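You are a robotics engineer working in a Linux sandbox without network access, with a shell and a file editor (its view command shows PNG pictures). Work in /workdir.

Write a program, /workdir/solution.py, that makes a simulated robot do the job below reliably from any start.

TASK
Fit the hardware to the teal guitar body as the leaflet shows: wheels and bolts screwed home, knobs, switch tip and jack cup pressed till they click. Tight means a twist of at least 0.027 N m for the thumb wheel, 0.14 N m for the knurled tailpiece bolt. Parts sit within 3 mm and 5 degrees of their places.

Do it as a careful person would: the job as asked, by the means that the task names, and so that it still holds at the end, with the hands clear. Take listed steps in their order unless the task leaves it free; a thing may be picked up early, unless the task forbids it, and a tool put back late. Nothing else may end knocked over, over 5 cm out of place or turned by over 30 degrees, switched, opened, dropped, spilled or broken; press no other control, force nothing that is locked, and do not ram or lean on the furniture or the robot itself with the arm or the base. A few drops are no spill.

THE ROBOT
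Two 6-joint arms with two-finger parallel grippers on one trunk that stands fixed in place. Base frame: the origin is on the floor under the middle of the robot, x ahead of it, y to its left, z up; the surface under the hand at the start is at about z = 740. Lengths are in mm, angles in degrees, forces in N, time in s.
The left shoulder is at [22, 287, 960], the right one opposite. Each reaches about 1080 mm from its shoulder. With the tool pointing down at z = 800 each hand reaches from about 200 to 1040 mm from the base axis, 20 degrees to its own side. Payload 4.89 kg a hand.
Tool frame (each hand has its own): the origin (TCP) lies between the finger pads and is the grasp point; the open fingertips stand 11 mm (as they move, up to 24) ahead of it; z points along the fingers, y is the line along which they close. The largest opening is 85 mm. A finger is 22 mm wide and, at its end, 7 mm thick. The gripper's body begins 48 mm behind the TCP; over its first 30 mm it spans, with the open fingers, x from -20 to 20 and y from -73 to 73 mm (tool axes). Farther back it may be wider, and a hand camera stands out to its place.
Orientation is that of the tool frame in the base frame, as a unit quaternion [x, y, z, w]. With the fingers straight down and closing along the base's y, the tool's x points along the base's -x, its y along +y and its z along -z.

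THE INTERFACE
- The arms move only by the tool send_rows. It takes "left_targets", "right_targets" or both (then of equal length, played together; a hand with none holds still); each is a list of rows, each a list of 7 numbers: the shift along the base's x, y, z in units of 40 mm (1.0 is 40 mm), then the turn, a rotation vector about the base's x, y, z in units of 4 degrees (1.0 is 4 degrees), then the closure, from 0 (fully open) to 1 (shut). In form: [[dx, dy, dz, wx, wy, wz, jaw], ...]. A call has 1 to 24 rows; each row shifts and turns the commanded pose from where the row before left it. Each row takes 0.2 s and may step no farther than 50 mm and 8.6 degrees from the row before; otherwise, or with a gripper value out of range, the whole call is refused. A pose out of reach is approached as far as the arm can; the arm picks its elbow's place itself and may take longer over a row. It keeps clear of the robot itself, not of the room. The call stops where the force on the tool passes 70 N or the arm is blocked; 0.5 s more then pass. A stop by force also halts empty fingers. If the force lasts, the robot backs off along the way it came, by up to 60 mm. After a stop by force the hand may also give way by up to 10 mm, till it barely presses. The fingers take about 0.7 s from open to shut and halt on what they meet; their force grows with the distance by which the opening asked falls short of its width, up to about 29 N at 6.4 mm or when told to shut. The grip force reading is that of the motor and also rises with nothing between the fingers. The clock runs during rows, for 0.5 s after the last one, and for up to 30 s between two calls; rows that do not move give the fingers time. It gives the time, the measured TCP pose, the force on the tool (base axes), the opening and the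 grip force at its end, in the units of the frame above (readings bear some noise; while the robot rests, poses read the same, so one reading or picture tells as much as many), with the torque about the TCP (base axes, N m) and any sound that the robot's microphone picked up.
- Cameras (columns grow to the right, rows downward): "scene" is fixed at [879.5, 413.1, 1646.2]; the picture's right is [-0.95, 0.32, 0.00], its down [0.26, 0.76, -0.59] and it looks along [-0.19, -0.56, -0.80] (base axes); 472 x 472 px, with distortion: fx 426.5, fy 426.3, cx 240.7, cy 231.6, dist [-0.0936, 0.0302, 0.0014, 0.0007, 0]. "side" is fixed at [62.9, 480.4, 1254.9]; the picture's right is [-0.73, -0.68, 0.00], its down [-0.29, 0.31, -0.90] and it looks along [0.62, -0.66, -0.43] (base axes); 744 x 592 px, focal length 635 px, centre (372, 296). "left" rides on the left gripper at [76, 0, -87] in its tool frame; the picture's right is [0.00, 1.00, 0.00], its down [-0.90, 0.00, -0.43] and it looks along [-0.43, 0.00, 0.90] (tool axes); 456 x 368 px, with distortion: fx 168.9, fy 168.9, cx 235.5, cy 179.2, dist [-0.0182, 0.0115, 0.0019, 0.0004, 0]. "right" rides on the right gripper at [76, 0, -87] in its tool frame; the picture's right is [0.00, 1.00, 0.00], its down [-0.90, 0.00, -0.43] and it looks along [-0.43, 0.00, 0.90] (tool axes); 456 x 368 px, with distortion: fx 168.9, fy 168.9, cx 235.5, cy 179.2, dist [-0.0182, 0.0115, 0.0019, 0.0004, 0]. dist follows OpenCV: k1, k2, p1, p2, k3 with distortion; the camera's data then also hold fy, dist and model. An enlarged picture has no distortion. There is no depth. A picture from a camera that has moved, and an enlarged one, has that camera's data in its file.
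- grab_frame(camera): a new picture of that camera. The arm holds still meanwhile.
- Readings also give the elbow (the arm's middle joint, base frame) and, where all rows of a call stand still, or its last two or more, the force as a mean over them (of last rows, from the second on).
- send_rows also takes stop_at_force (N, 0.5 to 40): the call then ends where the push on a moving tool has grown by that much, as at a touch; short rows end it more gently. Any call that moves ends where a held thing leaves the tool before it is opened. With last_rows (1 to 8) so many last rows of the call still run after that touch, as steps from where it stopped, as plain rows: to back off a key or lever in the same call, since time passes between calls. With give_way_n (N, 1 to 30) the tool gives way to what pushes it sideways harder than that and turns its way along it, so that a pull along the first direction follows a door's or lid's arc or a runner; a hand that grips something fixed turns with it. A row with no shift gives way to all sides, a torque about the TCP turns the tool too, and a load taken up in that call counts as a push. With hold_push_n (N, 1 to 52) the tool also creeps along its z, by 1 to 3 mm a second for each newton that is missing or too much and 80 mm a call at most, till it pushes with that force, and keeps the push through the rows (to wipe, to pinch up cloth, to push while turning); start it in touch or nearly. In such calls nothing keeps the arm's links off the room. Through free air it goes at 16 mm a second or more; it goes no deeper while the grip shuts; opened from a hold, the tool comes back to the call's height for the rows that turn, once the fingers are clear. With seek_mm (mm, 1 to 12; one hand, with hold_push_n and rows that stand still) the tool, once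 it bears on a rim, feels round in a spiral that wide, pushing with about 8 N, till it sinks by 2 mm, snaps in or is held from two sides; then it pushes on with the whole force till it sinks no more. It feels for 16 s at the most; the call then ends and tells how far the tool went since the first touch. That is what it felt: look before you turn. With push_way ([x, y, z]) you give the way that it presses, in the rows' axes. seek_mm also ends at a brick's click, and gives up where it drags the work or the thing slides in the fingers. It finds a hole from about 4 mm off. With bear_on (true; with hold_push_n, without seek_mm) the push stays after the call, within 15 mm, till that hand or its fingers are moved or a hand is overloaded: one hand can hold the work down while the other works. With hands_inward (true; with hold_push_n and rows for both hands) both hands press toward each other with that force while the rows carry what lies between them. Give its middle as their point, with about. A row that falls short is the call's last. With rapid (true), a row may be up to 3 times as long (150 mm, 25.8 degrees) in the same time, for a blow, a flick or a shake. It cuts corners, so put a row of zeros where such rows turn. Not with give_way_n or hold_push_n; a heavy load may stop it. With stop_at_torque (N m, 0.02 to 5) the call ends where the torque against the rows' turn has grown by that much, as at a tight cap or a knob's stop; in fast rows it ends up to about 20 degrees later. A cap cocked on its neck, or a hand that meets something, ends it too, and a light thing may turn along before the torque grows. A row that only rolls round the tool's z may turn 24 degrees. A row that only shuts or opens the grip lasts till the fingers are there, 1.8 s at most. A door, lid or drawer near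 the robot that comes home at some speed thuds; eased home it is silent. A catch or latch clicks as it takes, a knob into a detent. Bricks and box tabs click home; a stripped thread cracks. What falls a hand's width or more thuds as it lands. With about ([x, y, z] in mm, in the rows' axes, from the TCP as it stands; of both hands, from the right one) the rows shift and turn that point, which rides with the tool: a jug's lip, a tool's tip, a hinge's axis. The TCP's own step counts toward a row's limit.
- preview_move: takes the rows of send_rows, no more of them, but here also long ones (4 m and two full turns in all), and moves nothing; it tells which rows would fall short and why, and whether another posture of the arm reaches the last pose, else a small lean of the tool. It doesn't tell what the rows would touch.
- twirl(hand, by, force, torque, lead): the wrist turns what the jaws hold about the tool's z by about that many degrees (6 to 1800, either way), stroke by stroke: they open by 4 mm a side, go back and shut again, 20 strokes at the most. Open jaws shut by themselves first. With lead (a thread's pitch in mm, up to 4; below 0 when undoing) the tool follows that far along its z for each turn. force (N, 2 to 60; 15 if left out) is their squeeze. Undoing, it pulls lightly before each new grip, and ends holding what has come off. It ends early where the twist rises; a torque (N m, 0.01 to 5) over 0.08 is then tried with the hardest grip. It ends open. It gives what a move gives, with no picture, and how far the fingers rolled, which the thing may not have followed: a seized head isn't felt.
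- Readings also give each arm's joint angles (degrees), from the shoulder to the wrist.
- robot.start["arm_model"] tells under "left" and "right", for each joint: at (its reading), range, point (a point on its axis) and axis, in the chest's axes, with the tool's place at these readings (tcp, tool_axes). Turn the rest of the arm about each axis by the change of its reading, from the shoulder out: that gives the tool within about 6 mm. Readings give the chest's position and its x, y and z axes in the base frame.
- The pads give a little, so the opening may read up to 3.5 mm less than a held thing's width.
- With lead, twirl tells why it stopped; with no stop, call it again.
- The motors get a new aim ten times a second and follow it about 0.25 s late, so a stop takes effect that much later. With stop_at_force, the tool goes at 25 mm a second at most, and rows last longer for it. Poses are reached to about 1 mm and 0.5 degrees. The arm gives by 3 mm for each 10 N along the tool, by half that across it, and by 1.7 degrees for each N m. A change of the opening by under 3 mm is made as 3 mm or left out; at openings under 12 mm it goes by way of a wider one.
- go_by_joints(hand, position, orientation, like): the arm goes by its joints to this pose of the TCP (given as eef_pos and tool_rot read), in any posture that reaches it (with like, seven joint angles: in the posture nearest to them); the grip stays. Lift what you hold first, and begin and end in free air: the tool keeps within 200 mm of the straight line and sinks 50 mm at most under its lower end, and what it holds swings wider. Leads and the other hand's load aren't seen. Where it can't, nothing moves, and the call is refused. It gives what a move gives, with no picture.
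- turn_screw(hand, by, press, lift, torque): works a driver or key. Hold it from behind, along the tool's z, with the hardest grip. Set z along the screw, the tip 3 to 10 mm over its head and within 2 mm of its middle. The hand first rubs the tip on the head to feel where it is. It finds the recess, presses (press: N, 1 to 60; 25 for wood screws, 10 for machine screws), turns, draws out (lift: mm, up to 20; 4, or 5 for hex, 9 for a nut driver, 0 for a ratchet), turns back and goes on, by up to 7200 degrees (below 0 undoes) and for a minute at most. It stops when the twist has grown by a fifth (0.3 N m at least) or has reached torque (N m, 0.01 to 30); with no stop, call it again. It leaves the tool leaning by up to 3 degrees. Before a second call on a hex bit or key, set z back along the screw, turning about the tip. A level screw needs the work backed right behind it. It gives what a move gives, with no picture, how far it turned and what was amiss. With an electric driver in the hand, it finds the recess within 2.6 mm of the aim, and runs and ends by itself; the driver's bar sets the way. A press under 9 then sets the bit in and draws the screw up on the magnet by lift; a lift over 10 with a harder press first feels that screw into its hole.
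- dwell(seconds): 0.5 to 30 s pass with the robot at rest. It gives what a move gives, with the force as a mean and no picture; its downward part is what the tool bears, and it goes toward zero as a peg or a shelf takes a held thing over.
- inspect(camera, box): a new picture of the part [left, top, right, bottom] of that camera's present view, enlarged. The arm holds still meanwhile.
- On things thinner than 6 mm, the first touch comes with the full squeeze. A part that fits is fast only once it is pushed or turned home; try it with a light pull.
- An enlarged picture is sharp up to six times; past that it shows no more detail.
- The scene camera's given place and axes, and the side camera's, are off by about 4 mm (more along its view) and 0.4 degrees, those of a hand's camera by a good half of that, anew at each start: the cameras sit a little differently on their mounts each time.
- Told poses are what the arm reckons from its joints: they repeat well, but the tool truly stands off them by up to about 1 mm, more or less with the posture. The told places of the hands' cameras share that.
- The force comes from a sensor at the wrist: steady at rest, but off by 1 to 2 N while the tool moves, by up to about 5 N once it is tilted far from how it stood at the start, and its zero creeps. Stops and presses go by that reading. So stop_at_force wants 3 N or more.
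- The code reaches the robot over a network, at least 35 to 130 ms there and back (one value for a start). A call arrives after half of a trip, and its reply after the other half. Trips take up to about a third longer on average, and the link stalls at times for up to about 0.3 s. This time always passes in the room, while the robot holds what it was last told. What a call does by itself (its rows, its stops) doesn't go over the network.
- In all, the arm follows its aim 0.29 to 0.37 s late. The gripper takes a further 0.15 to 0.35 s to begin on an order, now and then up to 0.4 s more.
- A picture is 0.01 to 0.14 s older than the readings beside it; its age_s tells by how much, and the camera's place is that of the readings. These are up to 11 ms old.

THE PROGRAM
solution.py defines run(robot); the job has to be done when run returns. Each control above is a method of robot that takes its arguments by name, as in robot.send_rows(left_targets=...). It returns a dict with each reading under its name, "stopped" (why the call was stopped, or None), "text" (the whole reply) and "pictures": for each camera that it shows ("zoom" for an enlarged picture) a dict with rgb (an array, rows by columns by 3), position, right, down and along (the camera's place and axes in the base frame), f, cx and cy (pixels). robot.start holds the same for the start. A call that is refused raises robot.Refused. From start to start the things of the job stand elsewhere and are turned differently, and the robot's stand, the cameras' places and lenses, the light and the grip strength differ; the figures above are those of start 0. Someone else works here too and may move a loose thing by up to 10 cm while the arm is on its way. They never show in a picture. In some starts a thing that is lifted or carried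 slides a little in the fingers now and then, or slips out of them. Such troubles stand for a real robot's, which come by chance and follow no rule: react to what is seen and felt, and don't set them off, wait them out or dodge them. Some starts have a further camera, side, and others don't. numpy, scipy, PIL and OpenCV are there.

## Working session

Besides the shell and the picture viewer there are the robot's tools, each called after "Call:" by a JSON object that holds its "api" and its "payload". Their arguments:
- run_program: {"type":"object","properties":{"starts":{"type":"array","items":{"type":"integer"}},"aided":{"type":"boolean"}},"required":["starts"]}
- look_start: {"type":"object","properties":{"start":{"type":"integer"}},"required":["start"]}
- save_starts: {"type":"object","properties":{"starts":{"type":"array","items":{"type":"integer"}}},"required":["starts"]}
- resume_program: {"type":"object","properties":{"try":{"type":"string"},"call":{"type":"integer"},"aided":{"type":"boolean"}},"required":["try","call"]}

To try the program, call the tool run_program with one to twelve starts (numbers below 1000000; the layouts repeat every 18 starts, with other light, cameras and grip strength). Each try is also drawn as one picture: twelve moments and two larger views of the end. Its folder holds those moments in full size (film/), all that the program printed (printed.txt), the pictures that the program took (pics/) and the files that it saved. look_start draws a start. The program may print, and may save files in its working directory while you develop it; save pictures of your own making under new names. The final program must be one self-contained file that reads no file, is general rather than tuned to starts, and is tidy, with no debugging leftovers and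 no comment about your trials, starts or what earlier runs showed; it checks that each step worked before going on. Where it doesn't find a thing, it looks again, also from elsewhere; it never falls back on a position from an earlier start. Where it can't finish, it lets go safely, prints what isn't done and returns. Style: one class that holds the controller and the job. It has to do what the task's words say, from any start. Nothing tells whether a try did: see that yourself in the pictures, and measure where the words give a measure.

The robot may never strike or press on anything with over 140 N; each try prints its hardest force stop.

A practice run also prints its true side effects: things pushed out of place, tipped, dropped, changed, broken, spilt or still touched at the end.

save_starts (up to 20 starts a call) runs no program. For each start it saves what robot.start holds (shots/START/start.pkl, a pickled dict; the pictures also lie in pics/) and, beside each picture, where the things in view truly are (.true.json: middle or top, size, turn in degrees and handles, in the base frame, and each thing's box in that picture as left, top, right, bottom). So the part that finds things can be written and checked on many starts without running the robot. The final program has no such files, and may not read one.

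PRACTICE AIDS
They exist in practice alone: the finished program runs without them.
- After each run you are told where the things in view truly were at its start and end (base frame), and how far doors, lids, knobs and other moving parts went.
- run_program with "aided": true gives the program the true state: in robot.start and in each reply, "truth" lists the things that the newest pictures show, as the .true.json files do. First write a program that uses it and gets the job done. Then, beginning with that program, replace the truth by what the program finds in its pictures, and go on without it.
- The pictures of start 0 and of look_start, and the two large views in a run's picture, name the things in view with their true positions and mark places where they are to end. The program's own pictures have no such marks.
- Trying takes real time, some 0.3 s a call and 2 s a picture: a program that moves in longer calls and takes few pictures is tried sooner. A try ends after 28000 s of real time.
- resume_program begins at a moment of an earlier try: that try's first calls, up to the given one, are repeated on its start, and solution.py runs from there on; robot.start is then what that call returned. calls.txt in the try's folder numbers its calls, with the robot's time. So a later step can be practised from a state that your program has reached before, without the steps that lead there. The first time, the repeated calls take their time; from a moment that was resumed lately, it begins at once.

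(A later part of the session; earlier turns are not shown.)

```bash
cd /workdir && cat src/40_motion.py src/45_survey.py
```

```text
# ---------------------------------------------------------------- the robot

HANDS = ("right", "left")
LIFT, STEEPEST, ATTEMPTS = 45, 56, 8
HUBS = [(0, -90), (-60, 0), (-100, 150)]


class Trouble(Exception):
    """A step that did not work."""


def leg(start, end, stride=48):
    """Poses of an eased move, a row apart; the wrist never turns through its back."""
    first, last = tool_angles(start), tool_angles(end)
    rows = max(norm(end[:3, 3] - start[:3, 3]) / stride, norm(last - first) / 8.2)
    steps = np.linspace(0, 1, int(1.35 * rows) + 2)[1:]
    poses = []
    for share in 0.4 * steps + 0.3 * (1 - np.cos(np.pi * steps)):
        yaw, tilt, side = first + share * (last - first)
        poses.append(upright(start[:3, 3] + share * (end - start)[:3, 3], yaw) @ frame(turn=(0, tilt, 0))
                     @ frame(turn=(side, 0, 0)) @ frame(turn=(0, 180, 0)))
    return poses


def legs(way, stride=48):
    return [pose for start, end in zip(way, way[1:]) if not np.allclose(start, end, atol=0.01) for pose in leg(start, end, stride)]


def rolls(start, turn):
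    """Poses, a row apart, of a roll about the tool's z."""
    return [start @ frame(turn=(0, 0, part)) for part in np.linspace(0, turn, int(abs(turn) / 22) + 2)[1:]]


def closure_for(opening):
    return float(np.clip(1 - opening / 85, 0, 1))


class Fitter:
    """The controller and the job."""

    def __init__(self, robot):
        self.robot, self.state = robot, robot.start
        self.aim = {hand: self.pose(hand) for hand in HANDS}
        self.closure = dict.fromkeys(HANDS, 0.0)
        self.mount = {hand: inv(self.pose(hand)) @ camera_pose(robot.start["pictures"][hand]) for hand in HANDS}
        self.mount_error = dict.fromkeys(HANDS, frame())
        self.calibrated = set()
        self.body = self.mat = self.tray = self.leaflet = None
        self.table_end = MAP_CORNER[1]
        self.loose, self.fitted, self.mistaken, self.failed = [], [], [], []
        self.hand, self.held, self.last_seen = None, None, None
        self.clicked = False
        self.solved = {}

    # ---- moving

    def pose(self, hand):
        pose = frame(self.state[hand + "_eef_pos"])
        pose[:3, :3] = Rotation.from_quat(self.state[hand + "_tool_rot"]).as_matrix()
        return pose

    def note(self, reply):
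        self.state = reply
        self.clicked |= "snap" in reply["text"] or "click" in reply["text"]
        return reply["stopped"]

    def follow(self, hand, poses, still=0, **options):
        """Takes the tool through poses that lie a row apart; tells why it was stopped, if it was."""
        poses = [self.aim[hand]] + poses + (poses or [self.aim[hand]])[-1:] * still
        rows = [[*map(float, np.r_[(b - a)[:3, 3] / 40, turn_between(a, b) / 4]), self.closure[hand]]
                for a, b in zip(poses, poses[1:])]
        for k in range(0, len(rows), 24):
            if self.note(self.robot.send_rows(**{hand + "_targets": rows[k:k + 24]}, **options)):
                self.aim[hand] = self.pose(hand)
                return self.state["stopped"]
        self.aim[hand] = poses[-1]
        return None

    def move(self, hand, *targets, stride=48, still=0):
        """A move in free air. The aim is kept in step with the readings, whose scatter is averaged out."""
        if stopped := self.follow(hand, legs([self.aim[hand], *targets], stride), still):
            raise Trouble(f"the arm was stopped ({stopped})")
        aim, pose = self.aim[hand], self.pose(hand)
        if still:
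            shift, turn = (error * (1 if norm(error) > scatter else 0.35)
                           for error, scatter in (((pose - aim)[:3, 3], 1.4), (turn_between(aim, pose), 0.8)))
            self.debug("   off", (pose - aim)[:3, 3], turn_between(aim, pose))
            self.aim[hand] = frame(aim[:3, 3] + shift, turn) @ shifted(aim, -aim[:3, 3])

    def rise(self, height, stride=25, still=0):
        self.move(self.hand, raised(self.aim[self.hand], height), stride=stride, still=still)

    def sink(self, height, step, force):
        """Lowers the TCP straight to a height; tells whether it met something on the way."""
        hand, start = self.hand, self.aim[self.hand]
        drop = start[2, 3] - height
        depths = np.linspace(0, drop, int(abs(drop) / step) + 2)[1:]
        met = self.follow(hand, [raised(start, -depth) for depth in depths], stop_at_force=force)
        if met and "as was asked" in met:
            self.aim[hand] = raised(start, self.pose(hand)[2, 3] - start[2, 3])
        return bool(met)

    def set_jaws(self, opening):
        self.closure[self.hand] = closure_for(opening)
        self.follow(self.hand, [], still=1)
        return self.state[self.hand + "_width"]

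    # ---- keeping clear

    def faces(self):
        """Corners of the level faces above the table, from the highest down."""
        faces = ((self.body, BODY_OUTLINE, 0), (self.body, NECK_POCKET, -POCKET_DEPTH),
                 (self.tray, TRAY_OUTLINE, 0), (self.mat, MAT_OUTLINE, 0))
        return [apply(pose, [(x, y, z) for x, y in corners]) for pose, corners, z in faces if pose is not None]

    def standing(self, without=None):
        """Poses and models of all that is known to stand on the table, the tray and the body."""
        things = [(part.pose, part.model) for part in self.loose if part is not without]
        things += [] if self.tray is None else [(self.tray, PEGS)]
        return things + [(self.body @ frame(at), model) for at, model in STUDS + self.fitted if self.body is not None]

    def terrain(self, without=None, margin=0):
        """Map of heights in cells of 1 mm: the things, with a margin round them, the leaflet and the walls."""
        terrain = height_map(self.faces() + [top for thing in self.standing(without) for top in tops(*thing)])
        terrain = cv2.dilate(terrain, np.ones((2 * margin + 1, 2 * margin + 1)))
        if self.leaflet is None:
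            return terrain
        walls = box(300, 1000, self.leaflet[0, 3] + 510), box(2000, 300, 0, self.table_end - 315)
        return np.maximum(terrain, height_map(tops(self.leaflet, LEAFLET) + [np.c_[wall, [2000] * 4] for wall in walls]))

    def reaches(self, hand, pose):
        """Whether the arm gets there, well inside its limits and clear of the wall at the table's end."""
        key = hand, pose.round(2).tobytes()
        if key not in self.solved:
            self.solved[key] = arm_solve(self.robot.start["arm_model"][hand], shifted(pose, -np.array(self.state["chest position"])))
        if self.solved[key] is None:
            return False
        angles, points = self.solved[key]
        return (angles[3] > 18 and abs(angles[6]) < 168 and 25 < abs(angles[5]) < 155
                and points[3:, 1].min() > self.table_end + 68)

    def route(self, hand, target, opening=None):
        """Corners of a clear way for the hand and what it holds, or None. Both ends are met from above."""
        start, width = self.aim[hand], self.state[hand + "_width"]
        terrain = self.terrain(self.held, 10)
        points = hand_points(min(width, opening or width), max(width, opening or width))
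        if self.held:
            points = np.vstack([points, apply(self.held.in_hand, self.held.model.points[::3])])

        def high(pose, height):
            return raised(pose, max(height - apply(pose, points)[:, 2].min(), 0))

        def over(pose, place):
            return shifted(pose, (*(place - pose[:3, 3])[:2], 0))

        ways = [[high(start, z), high(target, z)] for z in (TABLE + 55, TABLE + 85, TABLE + 130)]
        for at in HUBS if self.body is not None else ():
            hub = apply(self.body, (*at, 0))
            ways += [[first, over(first, hub), over(last, hub), last] for first, last in ways[1:3]]
        for way in ways:
            swept = np.vstack([apply(pose, points) for pose in legs(way, 12) or way])
            if (swept[:, 2] > ground(terrain, swept) + 10).all() and all(self.reaches(hand, pose) for pose in legs(way)[1:]):
                return way + [target]
        return None

    def travel(self, hand, target, opening=None):
        """Brings a hand to a pose in free air, after the other one has made room; sets the jaws on the way."""
        if hand != self.hand:
            self.park(HANDS[1 - HANDS.index(hand)])
            self.hand = hand
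        way = self.route(hand, target, opening)
        if way is None:
            raise Trouble("there is no clear way")
        if opening is not None and abs(opening - self.state[hand + "_width"]) > 1.5:
            if not np.allclose(way[0], self.aim[hand]):
                self.move(hand, way[0])
            self.closure[hand] = closure_for(opening)
        self.move(hand, *way, stride=32 if self.held else 48, still=1)

    def park(self, hand):
        y = 420 if hand == "left" else -350 if self.leaflet is None else max(-480, self.table_end + 220)
        home = tool_pose((480 if hand == "left" else 400, y, 1000))
        if norm((home - self.aim[hand])[:3, 3]) > 20:
            self.move(hand, *self.route(hand, home) or [raised(self.aim[hand], 100)])

    # ---- looking

    def look(self, hand, points, margin, terrain=None):
        """Enlarged picture of some points and a margin (mm) round them."""
        lens, tool = self.robot.start["pictures"][hand], self.pose(hand)
        local = apply(inv(tool @ self.mount[hand] @ self.mount_error[hand]), np.atleast_2d(points))
        low, high = ((local[:, :2] + side * margin) / local[:, 2:] * lens["f"] + (lens["cx"], lens["cy"]) for side in (-1, 1))
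        size = np.array(lens["rgb"].shape[1::-1])
        extent = size * np.clip(((high.max(axis=0) - low.min(axis=0)) / size).max(), 1 / 6, 1) / 2
        middle = np.clip((high.max(axis=0) + low.min(axis=0)) / 2, extent, size - extent)
        picture = self.robot.inspect(camera=hand, box=[*map(float, np.r_[middle - extent, middle + extent])])["pictures"]["zoom"]
        camera = camera_pose(picture)
        camera[:3, 3] = tool[:3, 3] - camera[:3, :3] @ inv(self.mount[hand])[:3, 3]
        screens = [placed(planes, tool) for planes in finger_hulls(self.state[hand + "_width"])]
        return make_view(picture, camera @ self.mount_error[hand], screens, terrain)

    def viewpoint(self, point, distance, yaw, tilt=0, slant=15):
        """Tool pose whose camera sees a point from a distance, slant degrees off the tool's z."""
        pose = tool_pose(point, yaw, tilt)
        ray = np.array([-np.sin(np.radians(slant)), 0, np.cos(np.radians(slant))])
        return pose @ frame(-ray * distance - self.mount["right"][:3, 3])

    def calibrate(self, hand):
        """Finds how the hand's camera really sits by seeing the tailpiece holes from several sides."""
        sightings = []
        for yaws, distance in (((0, 20, -20), 320), ((0, 20, -20), 160), ((80, 60, 40), 160), ((-80, -60, -40), 160)):
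            poses = [self.viewpoint(self.body[:3, 3], distance, yaw, tilt, 25) for tilt in (0, -15, -25) for yaw in yaws]
            pose = next((pose for pose in poses if self.reaches(hand, pose) and self.route(hand, pose)), None)
            if pose is not None:
                self.travel(hand, pose, 85)
                view = self.look(hand, apply(self.body, HOLE_PAIR.points), 14)
                found, score = locate([view], HOLE_PAIR, [raised(self.body, z) for z in range(-9, 10, 2)], 14, (5, 5, 6, 0, 0, 2))
                self.debug('holes', (found - self.body)[:3, 3], score, view=view, fits=[(HOLE_PAIR, found)])
                if score > 0.5:
                    sightings.append((view, *traced(view, HOLE_PAIR, found)))
        if len(sightings) < 3:
            raise Trouble("the tailpiece holes are not to be seen")

        def misfit(x):
            errors = [x[:6] / (2, 2, 4, 0.2, 0.2, 0.2)]
            for view, points, pixels, normals in sightings:
                moved = SimpleNamespace(**{**vars(view), "pose": view.pose @ frame(x[:3], x[3:6])})
                body = self.body @ upright((*x[6:8], 0), x[8])
                errors.append(((project(moved, apply(body, points)) - pixels) * normals).sum(axis=1))
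            return np.concatenate(errors)

        x = least_squares(misfit, np.zeros(9), loss="soft_l1").x
        self.debug("calibrate", hand, len(sightings), x, np.std(misfit(x)))
        self.mount_error[hand] = self.mount_error[hand] @ frame(x[:3], x[3:6])
        self.body = self.body @ upright((*x[6:8], 0), x[8])
        self.calibrated.add(hand)

    # ---- surveying

    def overlook(self, point, distance, yaws=(0, -45, 45, -90, 90)):
        """Brings a hand's camera over a point."""
        hands = sorted(HANDS, key=lambda hand: abs(point[1] - (250 if hand == "left" else -350)) - 150 * (hand == self.hand))
        for tilt, yaw, hand in itertools.product((0, -10, -20, -30), yaws, [self.hand] if self.held else hands):
            pose = self.viewpoint(point, distance, yaw, tilt, 7)
            if self.reaches(hand, pose) and self.route(hand, pose):
                self.travel(hand, pose, None if self.held else 85)
                return
        raise Trouble("there is no place to look from")

    def top_view(self, point, half):
        tiles = [apply(frame(point), grid((0, x), (0, y), [0])) for x in (-half, half) for y in (-half, half)]
        return mosaic([self.look(self.hand, tile, 6) for tile in tiles], point, half)

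    def glimpse_body(self):
        """Finds the body roughly with any camera, with the arms moved aside if they hide it."""
        pictures = self.robot.start["pictures"]
        for _ in range(2):
            pose, score = max((rough_body(make_view(picture, camera_pose(picture))) for picture in pictures.values()),
                              key=lambda fit: fit[1])
            self.debug("glimpse", pose[:2, 3], heading(pose[:3, 0]), score)
            if score > 0.5:
                self.body = pose
                return
            for hand in HANDS:
                self.park(hand)
            pictures = {camera: self.robot.grab_frame(camera=camera)["pictures"][camera] for camera in pictures}
        raise Trouble("the body is not to be seen")

    def find_body(self):
        """Measures the body's pose from above."""
        model = assembly(STUDS + self.fitted, BODY_MARKS)
        for yaws in ((0, 20, -20), (40, 0), (-40, 0)):
            middle = apply(self.body, BODY_MIDDLE)
            self.overlook(middle, 400, yaws)
            view = self.look(self.hand, middle, 240)
            rough, cover = rough_body(view)
            poses = [swivelled(rough, BODY_MIDDLE, yaw) for yaw in range(-4, 5)]
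            pose, score = locate([view], model, poses, 16, (8, 8, 3, 0, 0, 2))
            self.debug("body", (pose - self.body)[:3, 3], heading(pose[:3, 0]), cover, score, view=view)
            if cover > 0.4:
                self.body = upright((*pose[:2, 3], TABLE + BODY_HEIGHT), heading(pose[:3, 0]))
                if score > 0.5:
                    return
        raise Trouble("the body is not to be seen")

    def find_bounds(self):
        """Finds the leaflet and the table's end, to keep clear of them."""
        middle = apply(self.body, BODY_MIDDLE)
        for yaws in ((0, 20, -20), (30, 0), (-30, 0)):
            self.overlook(middle, 400, yaws)
            self.set_jaws(0)
            view = self.look(self.hand, middle, 2000)
            (leaflet, score), (end, clarity) = find_leaflet(view), find_table_end(view, middle)
            self.debug("bounds", leaflet[:2, 3], heading(leaflet[:3, 0]), score, end, clarity, view=view)
            if min(score, clarity) > 0.5:
                self.leaflet, self.table_end = leaflet, end
                return
        raise Trouble("the leaflet or the table's end is not to be seen")

    def find_tray(self, view, point):
        """Looks for the tray, and tells its two ends apart by the parts on it."""
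        poses = [upright((*point[:2], TABLE + TRAY_HEIGHT), yaw) for yaw in range(0, 180, 3)]
        pose, score = locate([view], TRAY, poses, 110, (5, 5, 2, 0, 0, 3))
        ends = [upright((*pose[:2, 3], TABLE + TRAY_HEIGHT), heading(pose[:3, 0]) + turn) for turn in (0, 180)]
        self.debug("tray", pose[:2, 3], heading(pose[:3, 0]), score)
        if score > 0.55 and self.tray is not None:
            self.tray = min(ends, key=lambda end: norm(turn_between(self.tray, end)))
        elif score > 0.55:
            seated = [sum(locate([view], model, [end @ seat], 3, play(model, seat), 1)[1] > 0.6 for model, seat in TRAY_SEATS)
                      for end in ends]
            self.tray = ends[np.argmax(seated)] if max(seated) > 1 else None

    def missing(self, model):
        return model.count - sum(part.model is model for part in self.loose) - sum(other is model for _, other in self.fitted)

    def enter(self, part):
        if self.missing(part.model) and not any(overlap(part, other) for other in self.loose):
            self.loose.append(part)
            self.debug("enter", part.model.name, middle_of(part.model, part.pose), lean(part.pose), part.score)

    def rest_place(self, view, pixel, height):
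        """The spot under a point that shows at a pixel, at some height over the face that it rests on."""
        for corners in self.faces():
            point = on_plane(view, pixel, corners[0, 2] + height)
            if cv2.pointPolygonTest(corners[:, :2].astype(np.float32), tuple(point[:2]), False) > 0:
                return point - UP * height
        return on_plane(view, pixel, TABLE + height) - UP * height

    def likenesses(self, view):
        """For each missing kind of part, how far each pixel may belong to one: no wood, no teal and no known thing."""
        tone, light = tones(view)
        foreign = np.clip((abs(tone - 1.05) - 0.25) / 0.2, 0, 1) * ~teal(view.lab)
        foreign = cv2.morphologyEx(foreign, cv2.MORPH_CLOSE, np.ones((5, 5)))
        for pose, model in self.standing() + [(self.leaflet, LEAFLET)]:
            foreign *= 1 - cv2.dilate(silhouette(view, model, pose), np.ones((3, 3)))
        return [(model, foreign if model is BLACK_KNOB else foreign * np.clip((light - 0.4) / 0.15, 0, 1))
                for model in HARDWARE if self.missing(model)]

    def spots(self, view, likeness, model, tilt):
        """Places, yaws and scores at which a part may rest at a tilt."""
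        height = middle_of(model, resting(model, tilt, 0))[2]
        found = [(self.rest_place(view, pixel, height), yaw, score) for pixel, yaw, score in blobs(view, likeness, model, tilt, model.count + 2)]
        return [spot for spot in found if spot[0][1] > self.table_end]

    def trials(self, view, likeness, model):
        """Groups of poses worth fitting for a part, each as (poses, radius, handicap)."""
        for rank, tilt in enumerate(model.rests):
            turns = range(-8, 9, 4) if model.long else (-20, 0, 20, 160, 180, 200) if tilt % 180 else [0]
            for spot, yaw, _ in self.spots(view, likeness, model, tilt):
                yield [shifted(resting(model, tilt, yaw + turn), spot) for turn in turns], 7, 0.15 * rank
        for poses in LEANING_WHEELS if model is WHEEL and self.tray is not None else ():
            yield [self.tray @ pose for pose in poses], 2, -0.1

    def candidates(self, view):
        """Missing parts that a view from above seems to show, scored by their edges and their colour."""
        for model, likeness in self.likenesses(view):
            for poses, radius, handicap in self.trials(view, likeness, model):
                pose, score = locate([view], model, poses, radius, play(model, poses[0]), 2)
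                mask = silhouette(view, model, pose)
                if score > 0.45 and in_sight(view, apply(pose, model.points)).mean() > 0.9 and colour_fits(view, model, mask):
                    yield SimpleNamespace(model=model, pose=pose, score=score + (stencil(mask) * likeness).sum() - handicap)

    def look_down(self, place):
        """A view from above on a place. The tray is looked for in it, if it is unknown or has moved."""
        point = np.array([*place[:2], TABLE])
        self.overlook(point, 420)
        view = self.top_view(point, 205)
        self.debug("survey", point, view=view)
        if self.tray is None or is_gone(view, TRAY, self.tray):
            self.find_tray(view, point)
        return view

    def survey(self, places):
        """Looks down on some places and enters the parts that plainly show there."""
        views = []
        for place in places:
            with suppress(Trouble):
                views.append(self.look_down(apply(self.body, (*place, 0))))
        for view, (model, seat) in itertools.product(views, TRAY_SEATS if self.tray is not None else ()):
            pose, score = locate([view], model, [self.tray @ seat], 3, play(model, seat), 2)
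            if score > 0.6 and norm((pose - self.tray @ seat)[:2, 3]) < 3:
                self.enter(SimpleNamespace(model=model, pose=pose, score=score))
        for least in (1.35, 1.05):
            for part in sorted((part for view in views for part in self.candidates(view)), key=lambda part: -part.score):
                if part.score > least:
                    self.enter(part)

    def suspects(self, view):
        """Missing parts that a view from above may show in any attitude, each with its other likely poses."""
        terrain = self.terrain()
        for model, likeness in self.likenesses(view):
            spots = sorted((spot for tilt in model.rests for spot in self.spots(view, likeness, model, tilt)), key=lambda spot: -spot[2])
            spots = [spot for k, spot in enumerate(spots) if all(norm(spot[0] - other[0]) > 12 for other in spots[:k])]
            for spot, yaw, _ in spots[:3]:
                poses = [shifted(pose, spot) for pose in attitudes(model, yaw)]
                poses += [on_top for pose in poses if 4 < ((on_top := settled(terrain, model, pose)) - pose)[2, 3] < 50]
                poses = scan(view, model, poses, 9, 30, 1)
                pose, score = locate([view], model, poses[:8], 1, FREE_PLAY, 6) if poses else (None, 0)
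                if score > 0.35 and colour_fits(view, model, mask := silhouette(view, model, pose)):
                    yield SimpleNamespace(model=model, pose=pose, others=poses, score=score + (stencil(mask) * likeness).sum())

    def side_views(self, point, margin):
        """Two close views of a point, from sides that lie well apart."""
        views, terrain = [], self.terrain()
        for tilt, yaw in itertools.product((0, -15, 15, 30), (-60, 60, 0, -120, 120, -90, 90, -30, 30)):
            pose = self.viewpoint(point, 215, yaw, tilt, 22)
            ray = unit(apply(pose, self.mount[self.hand][:3, 3]) - point)
            if (len(views) < 2 and all(ray @ unit(view.pose[:3, 3] - point) < 0.85 for view in views)
                    and self.reaches(self.hand, pose) and self.route(self.hand, pose)):
                self.travel(self.hand, pose, 85)
                views.append(self.look(self.hand, point, margin, terrain))
        if not views:
            raise Trouble("there is no place to look from")
        return views

    def examine(self, part, top):
        """Finds from close by how a suspected part lies; tells whether it is that part."""
        model = part.model
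        views = self.side_views(middle_of(model, part.pose), model.radius + model.height / 2 + 18)
        pose, score = fit_fallen(top, views, model, [part.pose] + part.others)
        for view in views:
            self.debug("examine", model.name, middle_of(model, pose), lean(pose), score, part.score, view=view, fits=[(model, pose)])
        part.pose = pose
        return score > model.clear

    def search(self, place):
        """Looks down on a place for the parts that have gone missing, however they lie."""
        view = self.look_down(place)
        self.loose = [part for part in self.loose if not is_gone(view, part.model, part.pose)]
        for part in sorted(self.suspects(view), key=lambda part: -part.score):
            doubts = sum(other.model is part.model and overlap(part, other) for other in self.mistaken)
            if part.score > 0.75 and doubts < 2 and self.missing(part.model) and not any(overlap(part, other) for other in self.loose):
                if self.examine(part, view):
                    self.enter(part)
                else:
                    self.mistaken.append(part)

    def find(self, model, site):
        """A loose part of a kind; those that are missing are looked for, first where one was last seen."""
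        places = [apply(self.body, (*at, 0)) for at in LOOKOUTS + MORE_LOOKOUTS]
        if self.last_seen is not None:
            places = sorted(places + [self.last_seen], key=lambda place: norm((place - self.last_seen)[:2]))
        while places and self.missing(model):
            with suppress(Trouble):
                self.search(places.pop(0))
        parts = [part for part in self.loose if part.model is model]
        if not parts:
            self.mistaken = []
            raise Trouble("it is nowhere to be seen")
        return min(parts, key=lambda part: norm((part.pose - site)[:2, 3]))
```

```bash
cd /workdir && cat src/50_handling.py src/60_job.py
```

```text
    # ---- planning

    def room_for(self, terrain, tool, width, opening):
        points = apply(tool, hand_points(width, opening))
        return (points[:, 2] > ground(terrain, points) + 0.3).all()

    def works_at(self, hand, terrain, tool, width, opening):
        """Whether a hand can come down to a pose and work its fingers there."""
        return (abs(tool_angles(tool)[0]) < 165 and self.room_for(terrain, tool, width, opening)
                and self.reaches(hand, tool) and self.reaches(hand, raised(tool, LIFT + 10)))

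    def delivery(self, hand, terrain, in_hand, width, goals):
        """The one of these poses in which a hand can best leave a held part, or None."""
        for goal in sorted(goals, key=lambda goal: -round((goal @ inv(in_hand))[1, 1], 2)):
            tool = goal @ inv(in_hand)
            if lean(tool) > 180 - STEEPEST and self.works_at(hand, terrain, tool, width, width + 6):
                return goal
        return None

    def way_to(self, part, terrain, goals, plain=False, near=False):
        """Hand, grasp and opening with which a part can be taken to one of the goals, or None."""
        stances, options = {goal[2, :3].round(2).tobytes(): goal for goal in goals}.values(), []
        for grasp in grasps(part) if goals else ():
            in_hand = gripped(part, grasp.tool)
            slant = min(180 - lean(goal @ inv(in_hand)) for goal in stances)
            if slant < 21 and not grasp.awry if plain else slant < STEEPEST:
                cost = grasp.cost + slant + 30 * sum(alike(grasp.tool, tool) for tool in self.failed)
                options += [(cost + extra + (12 if near else 4) * (hand != self.hand), hand, grasp, in_hand, min(grasp.span + gap, 85))
                            for hand in HANDS for gap, extra in ((14, 0), (6, 12))]
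        for _, hand, grasp, in_hand, opening in sorted(options, key=lambda option: option[0]):
            if (self.works_at(hand, terrain, grasp.tool, grasp.width, opening)
                    and self.delivery(hand, terrain, in_hand, grasp.width, goals) is not None
                    and self.route(hand, raised(grasp.tool, LIFT), opening)):
                return SimpleNamespace(hand=hand, tool=grasp.tool, width=grasp.width, opening=opening, goals=goals, final=plain)
        return None

    def spares(self, part, terrain):
        """Vacant places on the body where a part can be set down, the nearest first."""
        around = grid(*[np.linspace(-part.model.radius - 2, part.model.radius + 2, 31)] * 2, [0])
        around = around[norm(around, axis=1) <= part.model.radius + 2]
        places = sorted((self.body @ frame((*at, 0)) for at in SPARE_PLACES), key=lambda place: norm((place - part.pose)[:2, 3]))
        return [place for place in places if (abs(ground(terrain, apply(place, around)) - place[2, 3]) < 1).all()]

    def standing_goals(self, part, terrain):
        gap = max(0.5 - part.model.floors[0], 0)
        return [spare @ upright(UP * gap, yaw) for spare in self.spares(part, terrain) for yaw in range(0, 360, 15)]

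    def lying_goals(self, part, terrain):
        """Poses on the spare places in which a round part lies so that it can then be stood up."""
        model, standing = part.model, self.standing_goals(part, terrain)
        for tilt, spare, yaw in itertools.product(model.rests, self.spares(part, terrain), (120, -120, 90, -90)):
            pose = spare @ resting(model, tilt, yaw)
            if tilt % 180 and self.way_to(SimpleNamespace(model=model, pose=pose), terrain, standing):
                yield [pose, pose @ upright((0, 0, 0), 180)]

    def plan(self, part, site, near):
        """How to take a part: straight to its site if that can be done, or else a stage nearer to that."""
        terrain = self.terrain(part)
        if lean(part.pose) < 10 and (plan := self.way_to(part, terrain, site_goals(part.model, site), True, near)):
            return plan
        standing = [goal for goal in self.standing_goals(part, terrain) if lean(part.pose) > 10 or not alike(goal, part.pose, 360)]
        for goals in itertools.chain([standing], self.lying_goals(part, terrain)):
            if plan := self.way_to(part, terrain, goals, False, near):
                return plan
        raise Trouble("there is no way to take it")

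    # ---- handling

    def sight(self, part):
        """Looks at a loose part from close by and corrects its pose; tells whether it is there."""
        model, lying = part.model, 45 < lean(part.pose) < 135 and not part.model.long
        view = self.look(self.hand, apply(part.pose, model.points), 14, self.terrain(part))
        yaws = range(-12, 13, 3) if model.long else range(-20, 21, 10) if lying else [0]
        fits = [locate([view], model, [swivelled(part.pose, UP * model.height / 2, end + yaw) for yaw in yaws],
                       14, play(model, part.pose)) for end in ((0, 180) if lying else (0,))]
        pose, score = max(fits, key=lambda fit: fit[1])
        self.debug("sight", model.name, (pose - part.pose)[:3, 3], lean(pose), [round(f[1], 2) for f in fits], view=view, fits=[(model, pose)])
        if score > model.clear - 0.05:
            part.pose = pose
        return score > model.clear - 0.05

    def lose(self, part):
        self.loose = [other for other in self.loose if other is not part]
        self.last_seen, self.held = part.pose[:3, 3], None

    def approach(self, part, site):
        """Brings a hand over a part; gives a plan for it that a close look has borne out."""
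        for attempt in range(4):
            plan, expected = self.plan(part, site, attempt > 0), part.pose
            self.debug("plan", plan.hand, tool_angles(plan.tool), plan.tool[:3, 3], plan.opening, plan.final, lean(plan.goals[0]))
            self.travel(plan.hand, raised(plan.tool, LIFT), plan.opening)
            if not self.sight(part):
                self.mistaken.append(part)
                raise Trouble("it is no longer there")
            plan.tool = part.pose @ inv(expected) @ plan.tool
            if (norm(turn_between(expected, part.pose)) < 6
                    and self.room_for(self.terrain(part), raised(plan.tool, 0.5), plan.width, plan.opening)):
                return plan
        raise Trouble("it does not lie still")

    def close_on(self, part, plan):
        """Comes down on a part and shuts the fingers on it, once more if they had to turn it first."""
        hand, tool = self.hand, plan.tool
        self.failed.append(tool)
        self.move(hand, raised(tool, 30), raised(tool, 14), stride=25)
        for last in (False, False, False, True):
            if self.sink(tool[2, 3], 3.5, 5):
                if self.pose(hand)[2, 3] > tool[2, 3] + 3.5:
                    raise Trouble("the fingers met something")
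                self.rise(1.2)
            width = self.set_jaws(0)
            if last or width < plan.width + 1.2 and self.pose(hand)[2, 3] < self.aim[hand][2, 3] + 2:
                break
            self.set_jaws(width + 7)
            self.aim[hand] = self.pose(hand)
        if not -4.5 < width - plan.width < 3:
            self.set_jaws(plan.opening)
            raise Trouble("the fingers did not close on it")
        self.failed.pop()
        part.in_hand, part.width = gripped(part, self.pose(hand)), plan.width

    def take(self, part, site):
        """Picks a part up and gives the plan that was followed. If that fails, the part has to be found anew."""
        try:
            self.close_on(part, plan := self.approach(part, site))
        except Trouble:
            self.lose(part)
            raise
        self.held = part
        self.rise(25, 10)
        return plan

    def still_held(self):
        return self.state[self.hand + "_width"] > self.held.width - 5

    def check_hold(self):
        """Measures how the held part sits between the fingers; tells whether it could be made out."""
        part, tool = self.held, self.pose(self.hand)
        model, expected = part.model, tool @ part.in_hand
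        if not self.still_held():
            raise Trouble("it slipped out of the fingers")
        view = self.look(self.hand, apply(expected, model.points), 6)
        thin = model.height < 6
        spread = (2, 1, 0.7, 1 + 3 * thin, 2, 2 * model.long)
        pose, score = locate([view], model, [expected], 7, spread)
        slid = [raised(expected, -drop) @ frame(turn=(roll, tilt, 0)) for drop in range(-2, 9, 2)
                for tilt in range(-12, 13, 4) for roll in (range(-15, 16, 5) if thin else [0])]
        other, other_score = locate([view], model, slid, 7, spread, 6)
        self.debug("   slid", (inv(expected) @ other)[:3, 3], turn_between(np.eye(4), inv(expected) @ other), other_score, score)
        if other_score > score + 0.08:
            pose, score = other, other_score
        self.debug("hold", model.name, (inv(expected) @ pose)[:3, 3], turn_between(np.eye(4), inv(expected) @ pose), score, view=view, fits=[(model, pose)])
        if score > 0.35:
            part.in_hand = inv(tool) @ pose
        return score > 0.35

    def sight_site(self, site, feature):
        """Pose of a site, from a close look at the feature that stands there."""
        view = self.look(self.hand, apply(site, feature.points), 8)
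        view.screens += [placed(planes, self.pose(self.hand) @ self.held.in_hand) for planes in self.held.model.hulls]
        pose, score = locate([view], feature, [site], 10, (3, 3, 0.5, 0, 0, 1 * self.held.model.long))
        self.debug("site", (pose - site)[:3, 3], turn_between(site, pose)[2], score, view=view, fits=[(feature, pose)])
        if score < 0.35:
            raise Trouble("its site is not to be seen")
        if norm((pose - site)[:2, 3]) > 3:
            self.body = shifted(self.body, (*(pose - site)[:2, 3], 0))
        return pose

    def bring(self, site, feature):
        """Carries the held part to just over its site."""
        part, hand, model = self.held, self.hand, self.held.model
        goal = self.delivery(hand, self.terrain(part), part.in_hand, part.width, site_goals(model, site))
        if goal is None:
            self.set_aside()
            raise Trouble("its site is out of reach")
        hover = raised(goal @ inv(part.in_hand), max(model.entry + 18, 40) - model.release)
        aside = hover[:3, 1] * (model.width / 2 + 32) if model.long else np.cross(hover[:3, 1], UP) * 12
        self.travel(hand, next((pose for pose in (shifted(hover, aside), shifted(hover, -aside)) if self.reaches(hand, pose)), hover))
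        if not self.check_hold():
            self.set_aside()
            raise Trouble("it sits badly in the fingers")
        entry = raised(self.sight_site(site, feature) @ inv(site) @ goal @ inv(part.in_hand), model.entry - model.release)
        self.move(hand, raised(entry, max(14, 34 - model.entry)), raised(entry, 3), stride=20)

    def foot(self):
        """Height of the held part's foot over the body."""
        return (self.pose(self.hand) @ self.held.in_hand)[2, 3] - self.body[2, 3]

    def let_go(self):
        part, self.held = self.held, None
        part.pose = self.pose(self.hand) @ part.in_hand
        self.set_jaws(part.width + 6)

    def set_down(self, goals):
        """Leaves the held part in one of these poses on the body, to be taken anew."""
        part, hand = self.held, self.hand
        goal = self.delivery(hand, self.terrain(part), part.in_hand, part.width, goals)
        if goal is None:
            raise Trouble("there is no place to set it down")
        self.travel(hand, raised(goal @ inv(part.in_hand), 40))
        self.check_hold()
        goal = raised(goal, self.body[2, 3] - apply(goal, part.model.points)[:, 2].min())
        tool = goal @ inv(part.in_hand)
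        self.move(hand, raised(tool, 10), stride=20)
        self.sink(tool[2, 3] - 3, 1.5, 3)
        self.let_go()
        part.pose = goal

    def set_aside(self):
        """Gets rid of the held part: it stands on a spare place, or lies there if it can't be stood up."""
        part, terrain = self.held, self.terrain(self.held)
        for goals in itertools.chain([self.standing_goals(part, terrain)], self.lying_goals(part, terrain)):
            if self.delivery(self.hand, terrain, part.in_hand, part.width, goals) is not None:
                return self.set_down(goals)
        raise Trouble("there is no place to set it down")

    def fetch(self, model, site):
        """Takes a part, if need be by way of the spare places, so that it can go straight to its site."""
        part = self.find(model, site)
        for _ in range(4):
            plan = self.take(part, site)
            if plan.final:
                return
            self.set_down(plan.goals)
        raise Trouble("there is no good hold on it")

    # ---- the steps

    def lower(self, model, feel):
        """Lowers the held part onto its site; where it stops on the rim, feel has it feel for its way."""
        hand = self.hand
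        depth = self.pose(hand)[2, 3] - self.foot() + model.release - 1.5
        self.sink(depth, 1.5, 4)
        self.debug("foot", model.name, self.foot())
        if model.release + 2.5 < self.foot() < model.entry - 1.5:
            self.sink(depth, 1.5, 8)
            self.debug("foot again", model.name, self.foot())
        elif feel and model.release + 2.5 < self.foot() < model.entry + 2.5:
            self.follow(hand, [], still=3, hold_push_n=6, seek_mm=3, push_way=[0, 0, -1])
            self.aim[hand] = self.pose(hand)
            self.debug("felt", model.name, self.foot())
        if not self.still_held():
            raise Trouble("it slipped out of the fingers")
        if self.foot() > model.release + 2.5:
            return False
        if model.push:
            self.sink(depth + model.seat - model.release - 0.3 * model.push, 1.5, model.push)
            self.debug("pushed", self.foot(), self.clicked)
        return True

    def put_on(self, model, at, feature):
        """Brings a part to its site and lets it go there."""
        if not self.held:
            self.fetch(model, self.body @ frame((*at, 0)))
        self.clicked = False
        for feel in (False, True, True):
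            self.bring(self.body @ frame((*at, 0)), feature)
            if self.lower(model, feel):
                part = self.held
                self.let_go()
                self.lose(part)
                return
        self.set_aside()
        raise Trouble("it does not go onto its site")

    def upright_over(self, point, width, opening, yaws=range(-150, 151, 15)):
        """A hand and its upright pose with the fingertips at a point."""
        terrain = self.terrain()
        yaws = sorted(yaws, key=lambda yaw: abs(yaw - tool_angles(self.aim[self.hand])[0]))
        for hand, yaw in itertools.product(sorted(HANDS, key=lambda hand: hand != self.hand), yaws):
            tool = tool_pose(point + UP * fingertip(width), yaw)
            if self.works_at(hand, terrain, tool, width, opening):
                return hand, tool
        raise Trouble("its site is out of reach")

    def on_site(self, model, at):
        """Looks at a site from above; gives the pose of the part that is on it, or None."""
        site, opening = self.body @ frame((*at, 0)), model.width + 6
        hand, tool = self.upright_over(apply(site, UP * 52), opening, opening)
        self.travel(hand, tool, opening)
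        view = self.look(hand, apply(raised(site, model.seat), model.points), 10, self.terrain())
        top = model.release if model.pitch or model.clicks else model.seat
        poses = [raised(site, height) for height in np.arange(model.seat, top + 5, 2.0)]
        pose, score = locate([view], model, poses, 5, (1, 1, 3, 0, 0, 1 * model.long))
        offset = (inv(site) @ pose)[:3, 3]
        self.debug("on site", model.name, offset, turn_between(site, pose)[2], score, view=view, fits=[(model, pose)])
        there = score > model.clear and norm(offset[:2]) < 4 and model.seat - 3 < offset[2] < top + 3
        return pose if there else None

    def tighten(self, model, idle):
        """Rolls the gripping fingers on in small steps; tells whether the part then bore its twist."""
        most = 0
        for _ in range(10):
            self.follow(self.hand, rolls(self.aim[self.hand], 3), still=2)
            most = max(most, self.state[self.hand + "_torque"][2] - idle)
            if most > model.twist + 0.07:
                break
        self.debug("tighten", most)
        return most > model.twist + 0.025

    def screw(self, model, pose):
        """Screws a part home in half turns. The open fingers go back above it, clear of its neighbours."""
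        point = np.array([*pose[:2, 3], self.body[2, 3] + model.seat + model.hold - 5.2])
        hand, tool = self.upright_over(point, model.width, model.width + 5, [90 + wrap(heading(self.body[:3, 0]), 90)])
        self.travel(hand, raised(tool, 20), model.width + 5)
        for _ in range(int(2 * (model.release - model.seat) / model.pitch) + 6):
            if self.sink(tool[2, 3], 5, 4) and self.pose(hand)[2, 3] > tool[2, 3] + 2.5:
                raise Trouble("the fingers met something")
            if abs(self.set_jaws(0) - model.width) > 3:
                raise Trouble("the fingers did not close on it")
            idle = self.state[hand + "_torque"][2]
            tight = self.follow(hand, rolls(self.aim[hand], 180), stop_at_torque=0.09) and self.tighten(model, idle)
            self.set_jaws(model.width + 5)
            above = raised(self.aim[hand], 13)
            if tight:
                return self.move(hand, above)
            self.follow(hand, [above, above] + rolls(above, tool_angles(above)[0] - tool_angles(tool)[0]))
            self.move(hand, raised(tool, 13), still=1)
        raise Trouble("it does not get tight")

    def press(self, model, pose):
        """Presses a part with the shut fingers, ever harder, till it clicks."""
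        hand, tool = self.upright_over(apply(pose, UP * (model.height + 8)), 0, 0)
        self.set_jaws(0)
        self.travel(hand, tool, 0)
        home = self.body[2, 3] + model.seat + model.height + fingertip(0)
        for force in (18, 28, 38):
            self.sink(home - 0.3 * force - 3, 1.5, force)
            self.debug("press", force, self.pose(hand)[2, 3] - home, self.clicked)
            if self.clicked:
                return
        if self.pose(hand)[2, 3] > home + 1:
            raise Trouble("it does not click home")

    def fit(self, model, at, feature, again):
        """One step of the leaflet. When it is tried again, the part may be on its site already."""
        self.clicked = False
        pose = self.on_site(model, at) if again and not self.held else None
        if pose is None:
            self.put_on(model, at, feature)
            pose = self.on_site(model, at)
        if pose is None:
            raise Trouble("it is not on its site")
        if model.pitch:
            self.screw(model, pose)
        if model.clicks and not self.clicked:
            self.press(model, pose)
        if model.pitch or model.clicks:
            pose = self.on_site(model, at)
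            if pose is None or pose[2, 3] > self.body[2, 3] + model.seat + 2.5:
                raise Trouble("it is not home")
        self.fitted.append(((*at, model.seat), model))
        self.last_seen, self.mistaken, self.failed = None, [], []

    def recover(self, attempt):
        """Gets the hand clear after a step that failed, and finds the body anew."""
        width = self.state[self.hand + "_width"]
        if self.held and not self.still_held():
            self.held.pose = self.pose(self.hand)
            self.lose(self.held)
        if not self.held and self.closure[self.hand] == 1:
            self.set_jaws(width + 6)
        if self.pose(self.hand)[2, 3] < self.body[2, 3] + 120:
            self.rise(40)
        self.find_body()
        if self.held and attempt > 1:
            self.set_aside()

    # ---- the job

    def get_ready(self):
        if self.body is None:
            self.glimpse_body()
        self.find_body()
        self.mat = raised(self.body, MAT_HEIGHT - BODY_HEIGHT)
        self.find_bounds()
        for hand in HANDS[::-1]:
            if hand not in self.calibrated:
                self.calibrate(hand)
        self.survey(LOOKOUTS)
        if self.tray is None:
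            self.loose = []
            self.survey(MORE_LOOKOUTS + LOOKOUTS)

    def work(self):
        self.get_ready()
        for step in STEPS[len(self.fitted):]:
            for attempt in range(ATTEMPTS):
                try:
                    self.debug("=== step", step[0].name, attempt)
                    if attempt:
                        self.recover(attempt)
                    self.fit(*step, again=attempt > 0)
                    break
                except Trouble as trouble:
                    self.debug("TROUBLE", str(trouble))
                    if attempt == ATTEMPTS - 1:
                        raise

    def run(self):
        try:
            self.work()
        except Trouble as trouble:
            left = STEPS[len(self.fitted):]
            print(f"Stopped at the {left[0][0].name}: {trouble}. Not done: {', '.join(step[0].name for step in left)}.")
        for hand in sorted(HANDS, key=lambda hand: hand != self.hand):
            self.park(hand)
```

```bash
cd /workdir && cat tmp/dev.py tmp/main_dev.py tmp/off.py tmp/lg.sh tmp/rs.sh tmp/t1.py tmp/t3.py tmp/shots.py
```

```text
import pickle, time
np.set_printoptions(suppress=True, linewidth=220, precision=2)


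class Spy:
    def __init__(s, robot):
        s.r = robot; s.start = robot.start; s.Refused = robot.Refused; s.f = open('log.txt', 'w'); s.n = 0; s.truth = robot.start.get('truth')

    def __getattr__(s, name):
        def call(**kw):
            t0 = time.time(); r = getattr(s.r, name)(**kw); s.n += 1; t0 = time.time() - t0
            if r.get('truth'): s.truth = r['truth']
            if 'time' in r and name != 'grab_frame':
                h = kw.get('hand') or ('left' if 'left_targets' in kw else 'right')
                rows = kw.get(h + '_targets'); o = {k: v for k, v in kw.items() if 'targets' not in k and k != 'hand'}
                P = frame(r[h + '_eef_pos']); P[:3, :3] = Rotation.from_quat(r[h + '_tool_rot']).as_matrix()
                extra = [l for l in r['text'].split('\n') if l.strip() and not l.startswith(('left_', 'right_', 'chest', 'time', 'truth', 'left joints', 'right joints'))]
                print(f"  #{s.n} t{r['time']:.0f}/{t0:.0f} {h[0]} {name if not rows else len(rows)} {o or ''} {r[h+'_eef_pos']} {tool_angles(P).round(1).tolist()} F{r[h+'_force']} Tz{r[h+'_torque'][2]} w{r[h+'_width']} g{r[h+'_grasp_force']} {' | '.join(l[:150].replace(' hand): the force on the tool changed by as much as was asked; the commanded pose now lies on the row', 'F')[:(30 if 'force on the tool changed' in l else 150)] for l in extra)}", file=s.f, flush=True)
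            return r
        return call


NAMES = {id(v): k for k, v in globals().items() if isinstance(v, SimpleNamespace)}


class Dev(Fitter):
    def __init__(s, robot, resume=None):
        s.shots = []; s.n0 = 0
        if not resume: return Fitter.__init__(s, Spy(robot))
        p = pickle.Unpickler(open(resume, 'rb')); p.persistent_load = lambda k: globals()[k]
        d, start = p.load(); s.robot = Spy(robot); s.robot.start = {**robot.start, **start}
        Fitter.__init__(s, s.robot); vars(s).update(d); s.get_ready = lambda: None; s.n0 = int(resume.split('snap_')[1][:-4])

    def debug(s, *a, view=None, fits=()):
        tag = ''
        if a[0] == '=== step':
            with open(f'snap_{s.robot.n + s.n0}.pkl', 'wb') as f:
                p = pickle.Pickler(f); p.persistent_id = lambda o: NAMES.get(id(o))
                p.dump(({k: v for k, v in vars(s).items() if k not in ('robot', 'state', 'shots', 'solved', 'n0', 'get_ready', 'rng', 'dropped')}, {k: s.robot.start[k] for k in ('pictures', 'arm_model')}))
            a += (f'call {s.robot.n + s.n0}',); s.dump()
        if view is not None:
            tag = f'[{len(s.shots)}]'
            s.shots.append(dict(name=' '.join(x for x in a[:2] if isinstance(x, str)), rgb=view.rgb, pose=view.pose, focal=view.focal, centre=view.centre, screens=view.screens, n=s.robot.n, things=[(p, NAMES[id(m)]) for p, m in s.standing()], world=(s.body, s.mat, s.tray, s.leaflet, s.table_end), fitted=[(at, NAMES[id(m)]) for at, m in s.fitted], loose=[(q.pose, NAMES[id(q.model)]) for q in s.loose],
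                                fits=[([k for k, v in globals().items() if v is m][0], p) for m, p in fits], truth=s.robot.truth, tool=s.pose(s.hand) if s.hand else None))
        print(tag, *[round(x, 2) if isinstance(x, float) else x for x in a], file=s.robot.f, flush=True)

    def work(s):
        s.get_ready()
        for step in STEPS[len(s.fitted):]:
            for attempt in range(5):
                try:
                    s.debug("=== step", step[0].name, attempt)
                    if attempt: s.recover(attempt)
                    s.fit(*step, again=attempt > 0)
                    break
                except Trouble as trouble:
                    s.debug("TROUBLE", str(trouble)); 'on purpose' in str(trouble) or print('T', step[0].name[:12], str(trouble)[:40])
            else:
                if s.held: raise Trouble('stuck')
                s.fitted.append(((*step[1], step[0].seat), step[0]))

    def travel(s, hand, target, opening=None):
        if not hasattr(s, 'rng'): s.rng = np.random.default_rng(int(abs(s.aim['right'][0, 3]) * 1000) + SEED); s.dropped = set()
        key = len(s.fitted)
        if s.held and key not in s.dropped and s.rng.random() < DROP.get(s.held.model.name, DROP.get('all', 0)) and norm((target - s.aim[hand])[:2, 3]) > 60 and (way := s.route(hand, target)):
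            s.dropped.add(key); poses = legs([s.aim[hand], *way], 32); k = int(s.rng.integers(1, len(poses)))
            poses = [s.aim[hand]] + poses[:k + 4]
            rows = [[*map(float, np.r_[(b - a)[:3, 3] / 40, turn_between(a, b) / 4]), 1.0 if i < k else closure_for(s.held.width + 14)] for i, (a, b) in enumerate(zip(poses, poses[1:]))]
            rows += [[0] * 6 + rows[-1][6:]] * 3
            for j in range(len(rows) % 24 - 24 if len(rows) % 24 else 0, len(rows), 24): s.note(s.robot.send_rows(**{hand + '_targets': rows[max(j, 0):j + 24]}))
            s.aim[hand] = s.pose(hand); s.closure[hand] = rows[-1][6]; s.held.pose = s.pose(hand); s.debug('DROPPED', s.held.model.name, s.pose(hand)[:3, 3]); s.lose(s.held)
            raise Trouble('dropped on purpose')
        Fitter.travel(s, hand, target, opening)

    def dump(s):
        pickle.dump(s.shots, open('shots.pkl', 'wb'))



def run(robot):
    s = Dev(robot, RESUME)
    try:
        s.run()
    finally:
        s.dump()
import glob,pickle,sys,os
exec("".join(open(f).read() for f in sorted(glob.glob("/workdir/src/*.py"))+["/workdir/tmp/dev.py"]))
def snap(run,call=None,step=None):
    d=glob.glob(f'/workdir/runs/{run}*')[0]
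    if call is None: call=int([l for l in open(d+'/log.txt') if '=== step '+step in l][0].split()[-1])
    p=pickle.Unpickler(open(f'{d}/snap_{call}.pkl','rb')); p.persistent_load=lambda k: globals()[k]
    v,start=p.load(); s=Fitter.__new__(Fitter); vars(s).update(v); s.solved={}; s.failed=[]; s.robot=SimpleNamespace(start=start)
    s.state={'chest position':[0,0,960],'right_width':85,'left_width':85}
    for h in HANDS: s.state[h+'_eef_pos']=s.aim[h][:3,3]; s.state[h+'_tool_rot']=Rotation.from_matrix(s.aim[h][:3,:3]).as_quat()
    s.debug=lambda *a,**k: print(*a)
    return s
#!/bin/bash
# lg.sh run [from-pattern] [to-pattern]
grep -v -e '^  #' -e '^    ' -e ' enter' -e '^ tray' -e 'holes' runs/$1*/log.txt | sed -n "/${2:-.}/,/${3:-XXXX}/p" | sed 's/np.float64//g; s/  */ /g' | cut -c1-${W:-150}
#!/bin/bash
./build.sh /workdir/runs/$1/snap_$2.pkl
exec(open('/workdir/tmp/off.py').read())
import time
def show(s,part,site):
    t=time.time()
    try:
        pl=s.plan(part,site,False); ih=gripped(part,pl.tool); g=s.delivery(pl.hand,s.terrain(part),ih,pl.width,pl.goals)
        print('  ',part.model.name,part.pose[:3,3],round(lean(part.pose)),'->',pl.hand,tool_angles(pl.tool),pl.tool[:3,3],round(pl.opening),pl.final,(inv(s.body)@g)[:3,3],round(lean(g)),tool_angles(g@inv(ih)),round(time.time()-t,1))
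        return pl,g
    except Trouble as e: print('  ',part.model.name,'FAIL',e,round(time.time()-t,1)); return None,None
def chain(s,part,site):
    for k in range(4):
        pl,g=show(s,part,site)
        if pl is None or pl.final: break
        part.pose=g
if __name__=='__main__':
  for r in (56,58,62,65):
    s=snap(f'019_start{r}',step='switch tip'); print(r)
    chain(s,[p for p in s.loose if p.model is TIP][0],s.body@frame((*SWITCH,0)))
  for r,call,m in ((59,333,TAILPIECE),(61,280,TAILPIECE),(58,66,PICKUP),(56,52,PICKUP),(59,73,PICKUP),(62,79,PICKUP)):
    s=snap(f'019_start{r}',call); print(r)
    for part in [p for p in s.loose if p.model is m]: chain(s,part,s.body@frame((*(CAVITIES[1] if m is PICKUP else (0,0)),0)))
exec(open('/workdir/tmp/off.py').read())
import time
def view_of(e): return make_view(dict(rgb=e['rgb'],f=e['focal'],cx=e['centre'][0],cy=e['centre'][1]),e['pose'],e['screens'])
for r,call,i,m in ((64,677,93,TIP),(59,82,24,PICKUP),(60,134,36,WHEEL),(60,87,24,PICKUP)):
    s=snap(f'019_start{r}',call); S=pickle.load(open(f'runs/019_start{r}/shots.pkl','rb')); v=view_of(S[i])
    if s.held: s.lose(s.held)
    t=time.time(); print(r,[(p.model.name,is_gone(v,p.model,p.pose)) for p in s.loose if in_sight(v,apply(p.pose,p.model.points)).all()],is_gone(v,TRAY,s.tray))
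    for p in s.suspects(v): print('  ',p.model.name,middle_of(p.model,p.pose),lean(p.pose),p.score,time.time()-t)
    print([(x['centre'],x['tilt']) for x in S[i]['truth'] if m.name in x['name']])
    t=time.time(); print(fit_fallen(v,[v],m,[p.pose]+p.others)[1],time.time()-t)
exec(open('/workdir/tmp/lib.py').read())
TOP_HOLE = shape([], [(dot(), 4.5, 13)], 0.5)
def load(d): return pickle.load(open(glob.glob(f'runs/{d}*/shots.pkl')[0],'rb'))
def view_of(e): return make_view(dict(rgb=e['rgb'],f=e['focal'],cx=e['centre'][0],cy=e['centre'][1]),e['pose'],e['screens'])
if __name__=='__main__':
    S=load(sys.argv[1]); n=int(sys.argv[2]); k=float(sys.argv[3]); ids=[]
    for a in sys.argv[4:] or ['0-999']:
        if a[0].isdigit(): b=a.split('-'); ids+=[i for i in range(int(b[0]),int(b[-1])+1) if i<len(S)]
        else: ids+=[i for i,e in enumerate(S) if a in e['name']]
    ims=[]
    for i in ids:
        e=S[i]; v=view_of(e); im=cv2.resize(v.rgb,None,fx=k,fy=k,interpolation=cv2.INTER_CUBIC)
        for m,p in e['fits']: draw(v,globals()[m],p,im,k)
        cv2.putText(im,f"{i} {e['name']}",(3,14),0,.5,(255,255,0),1); ims.append(im)
    sheet(ims,'tmp/a.png',n)
```

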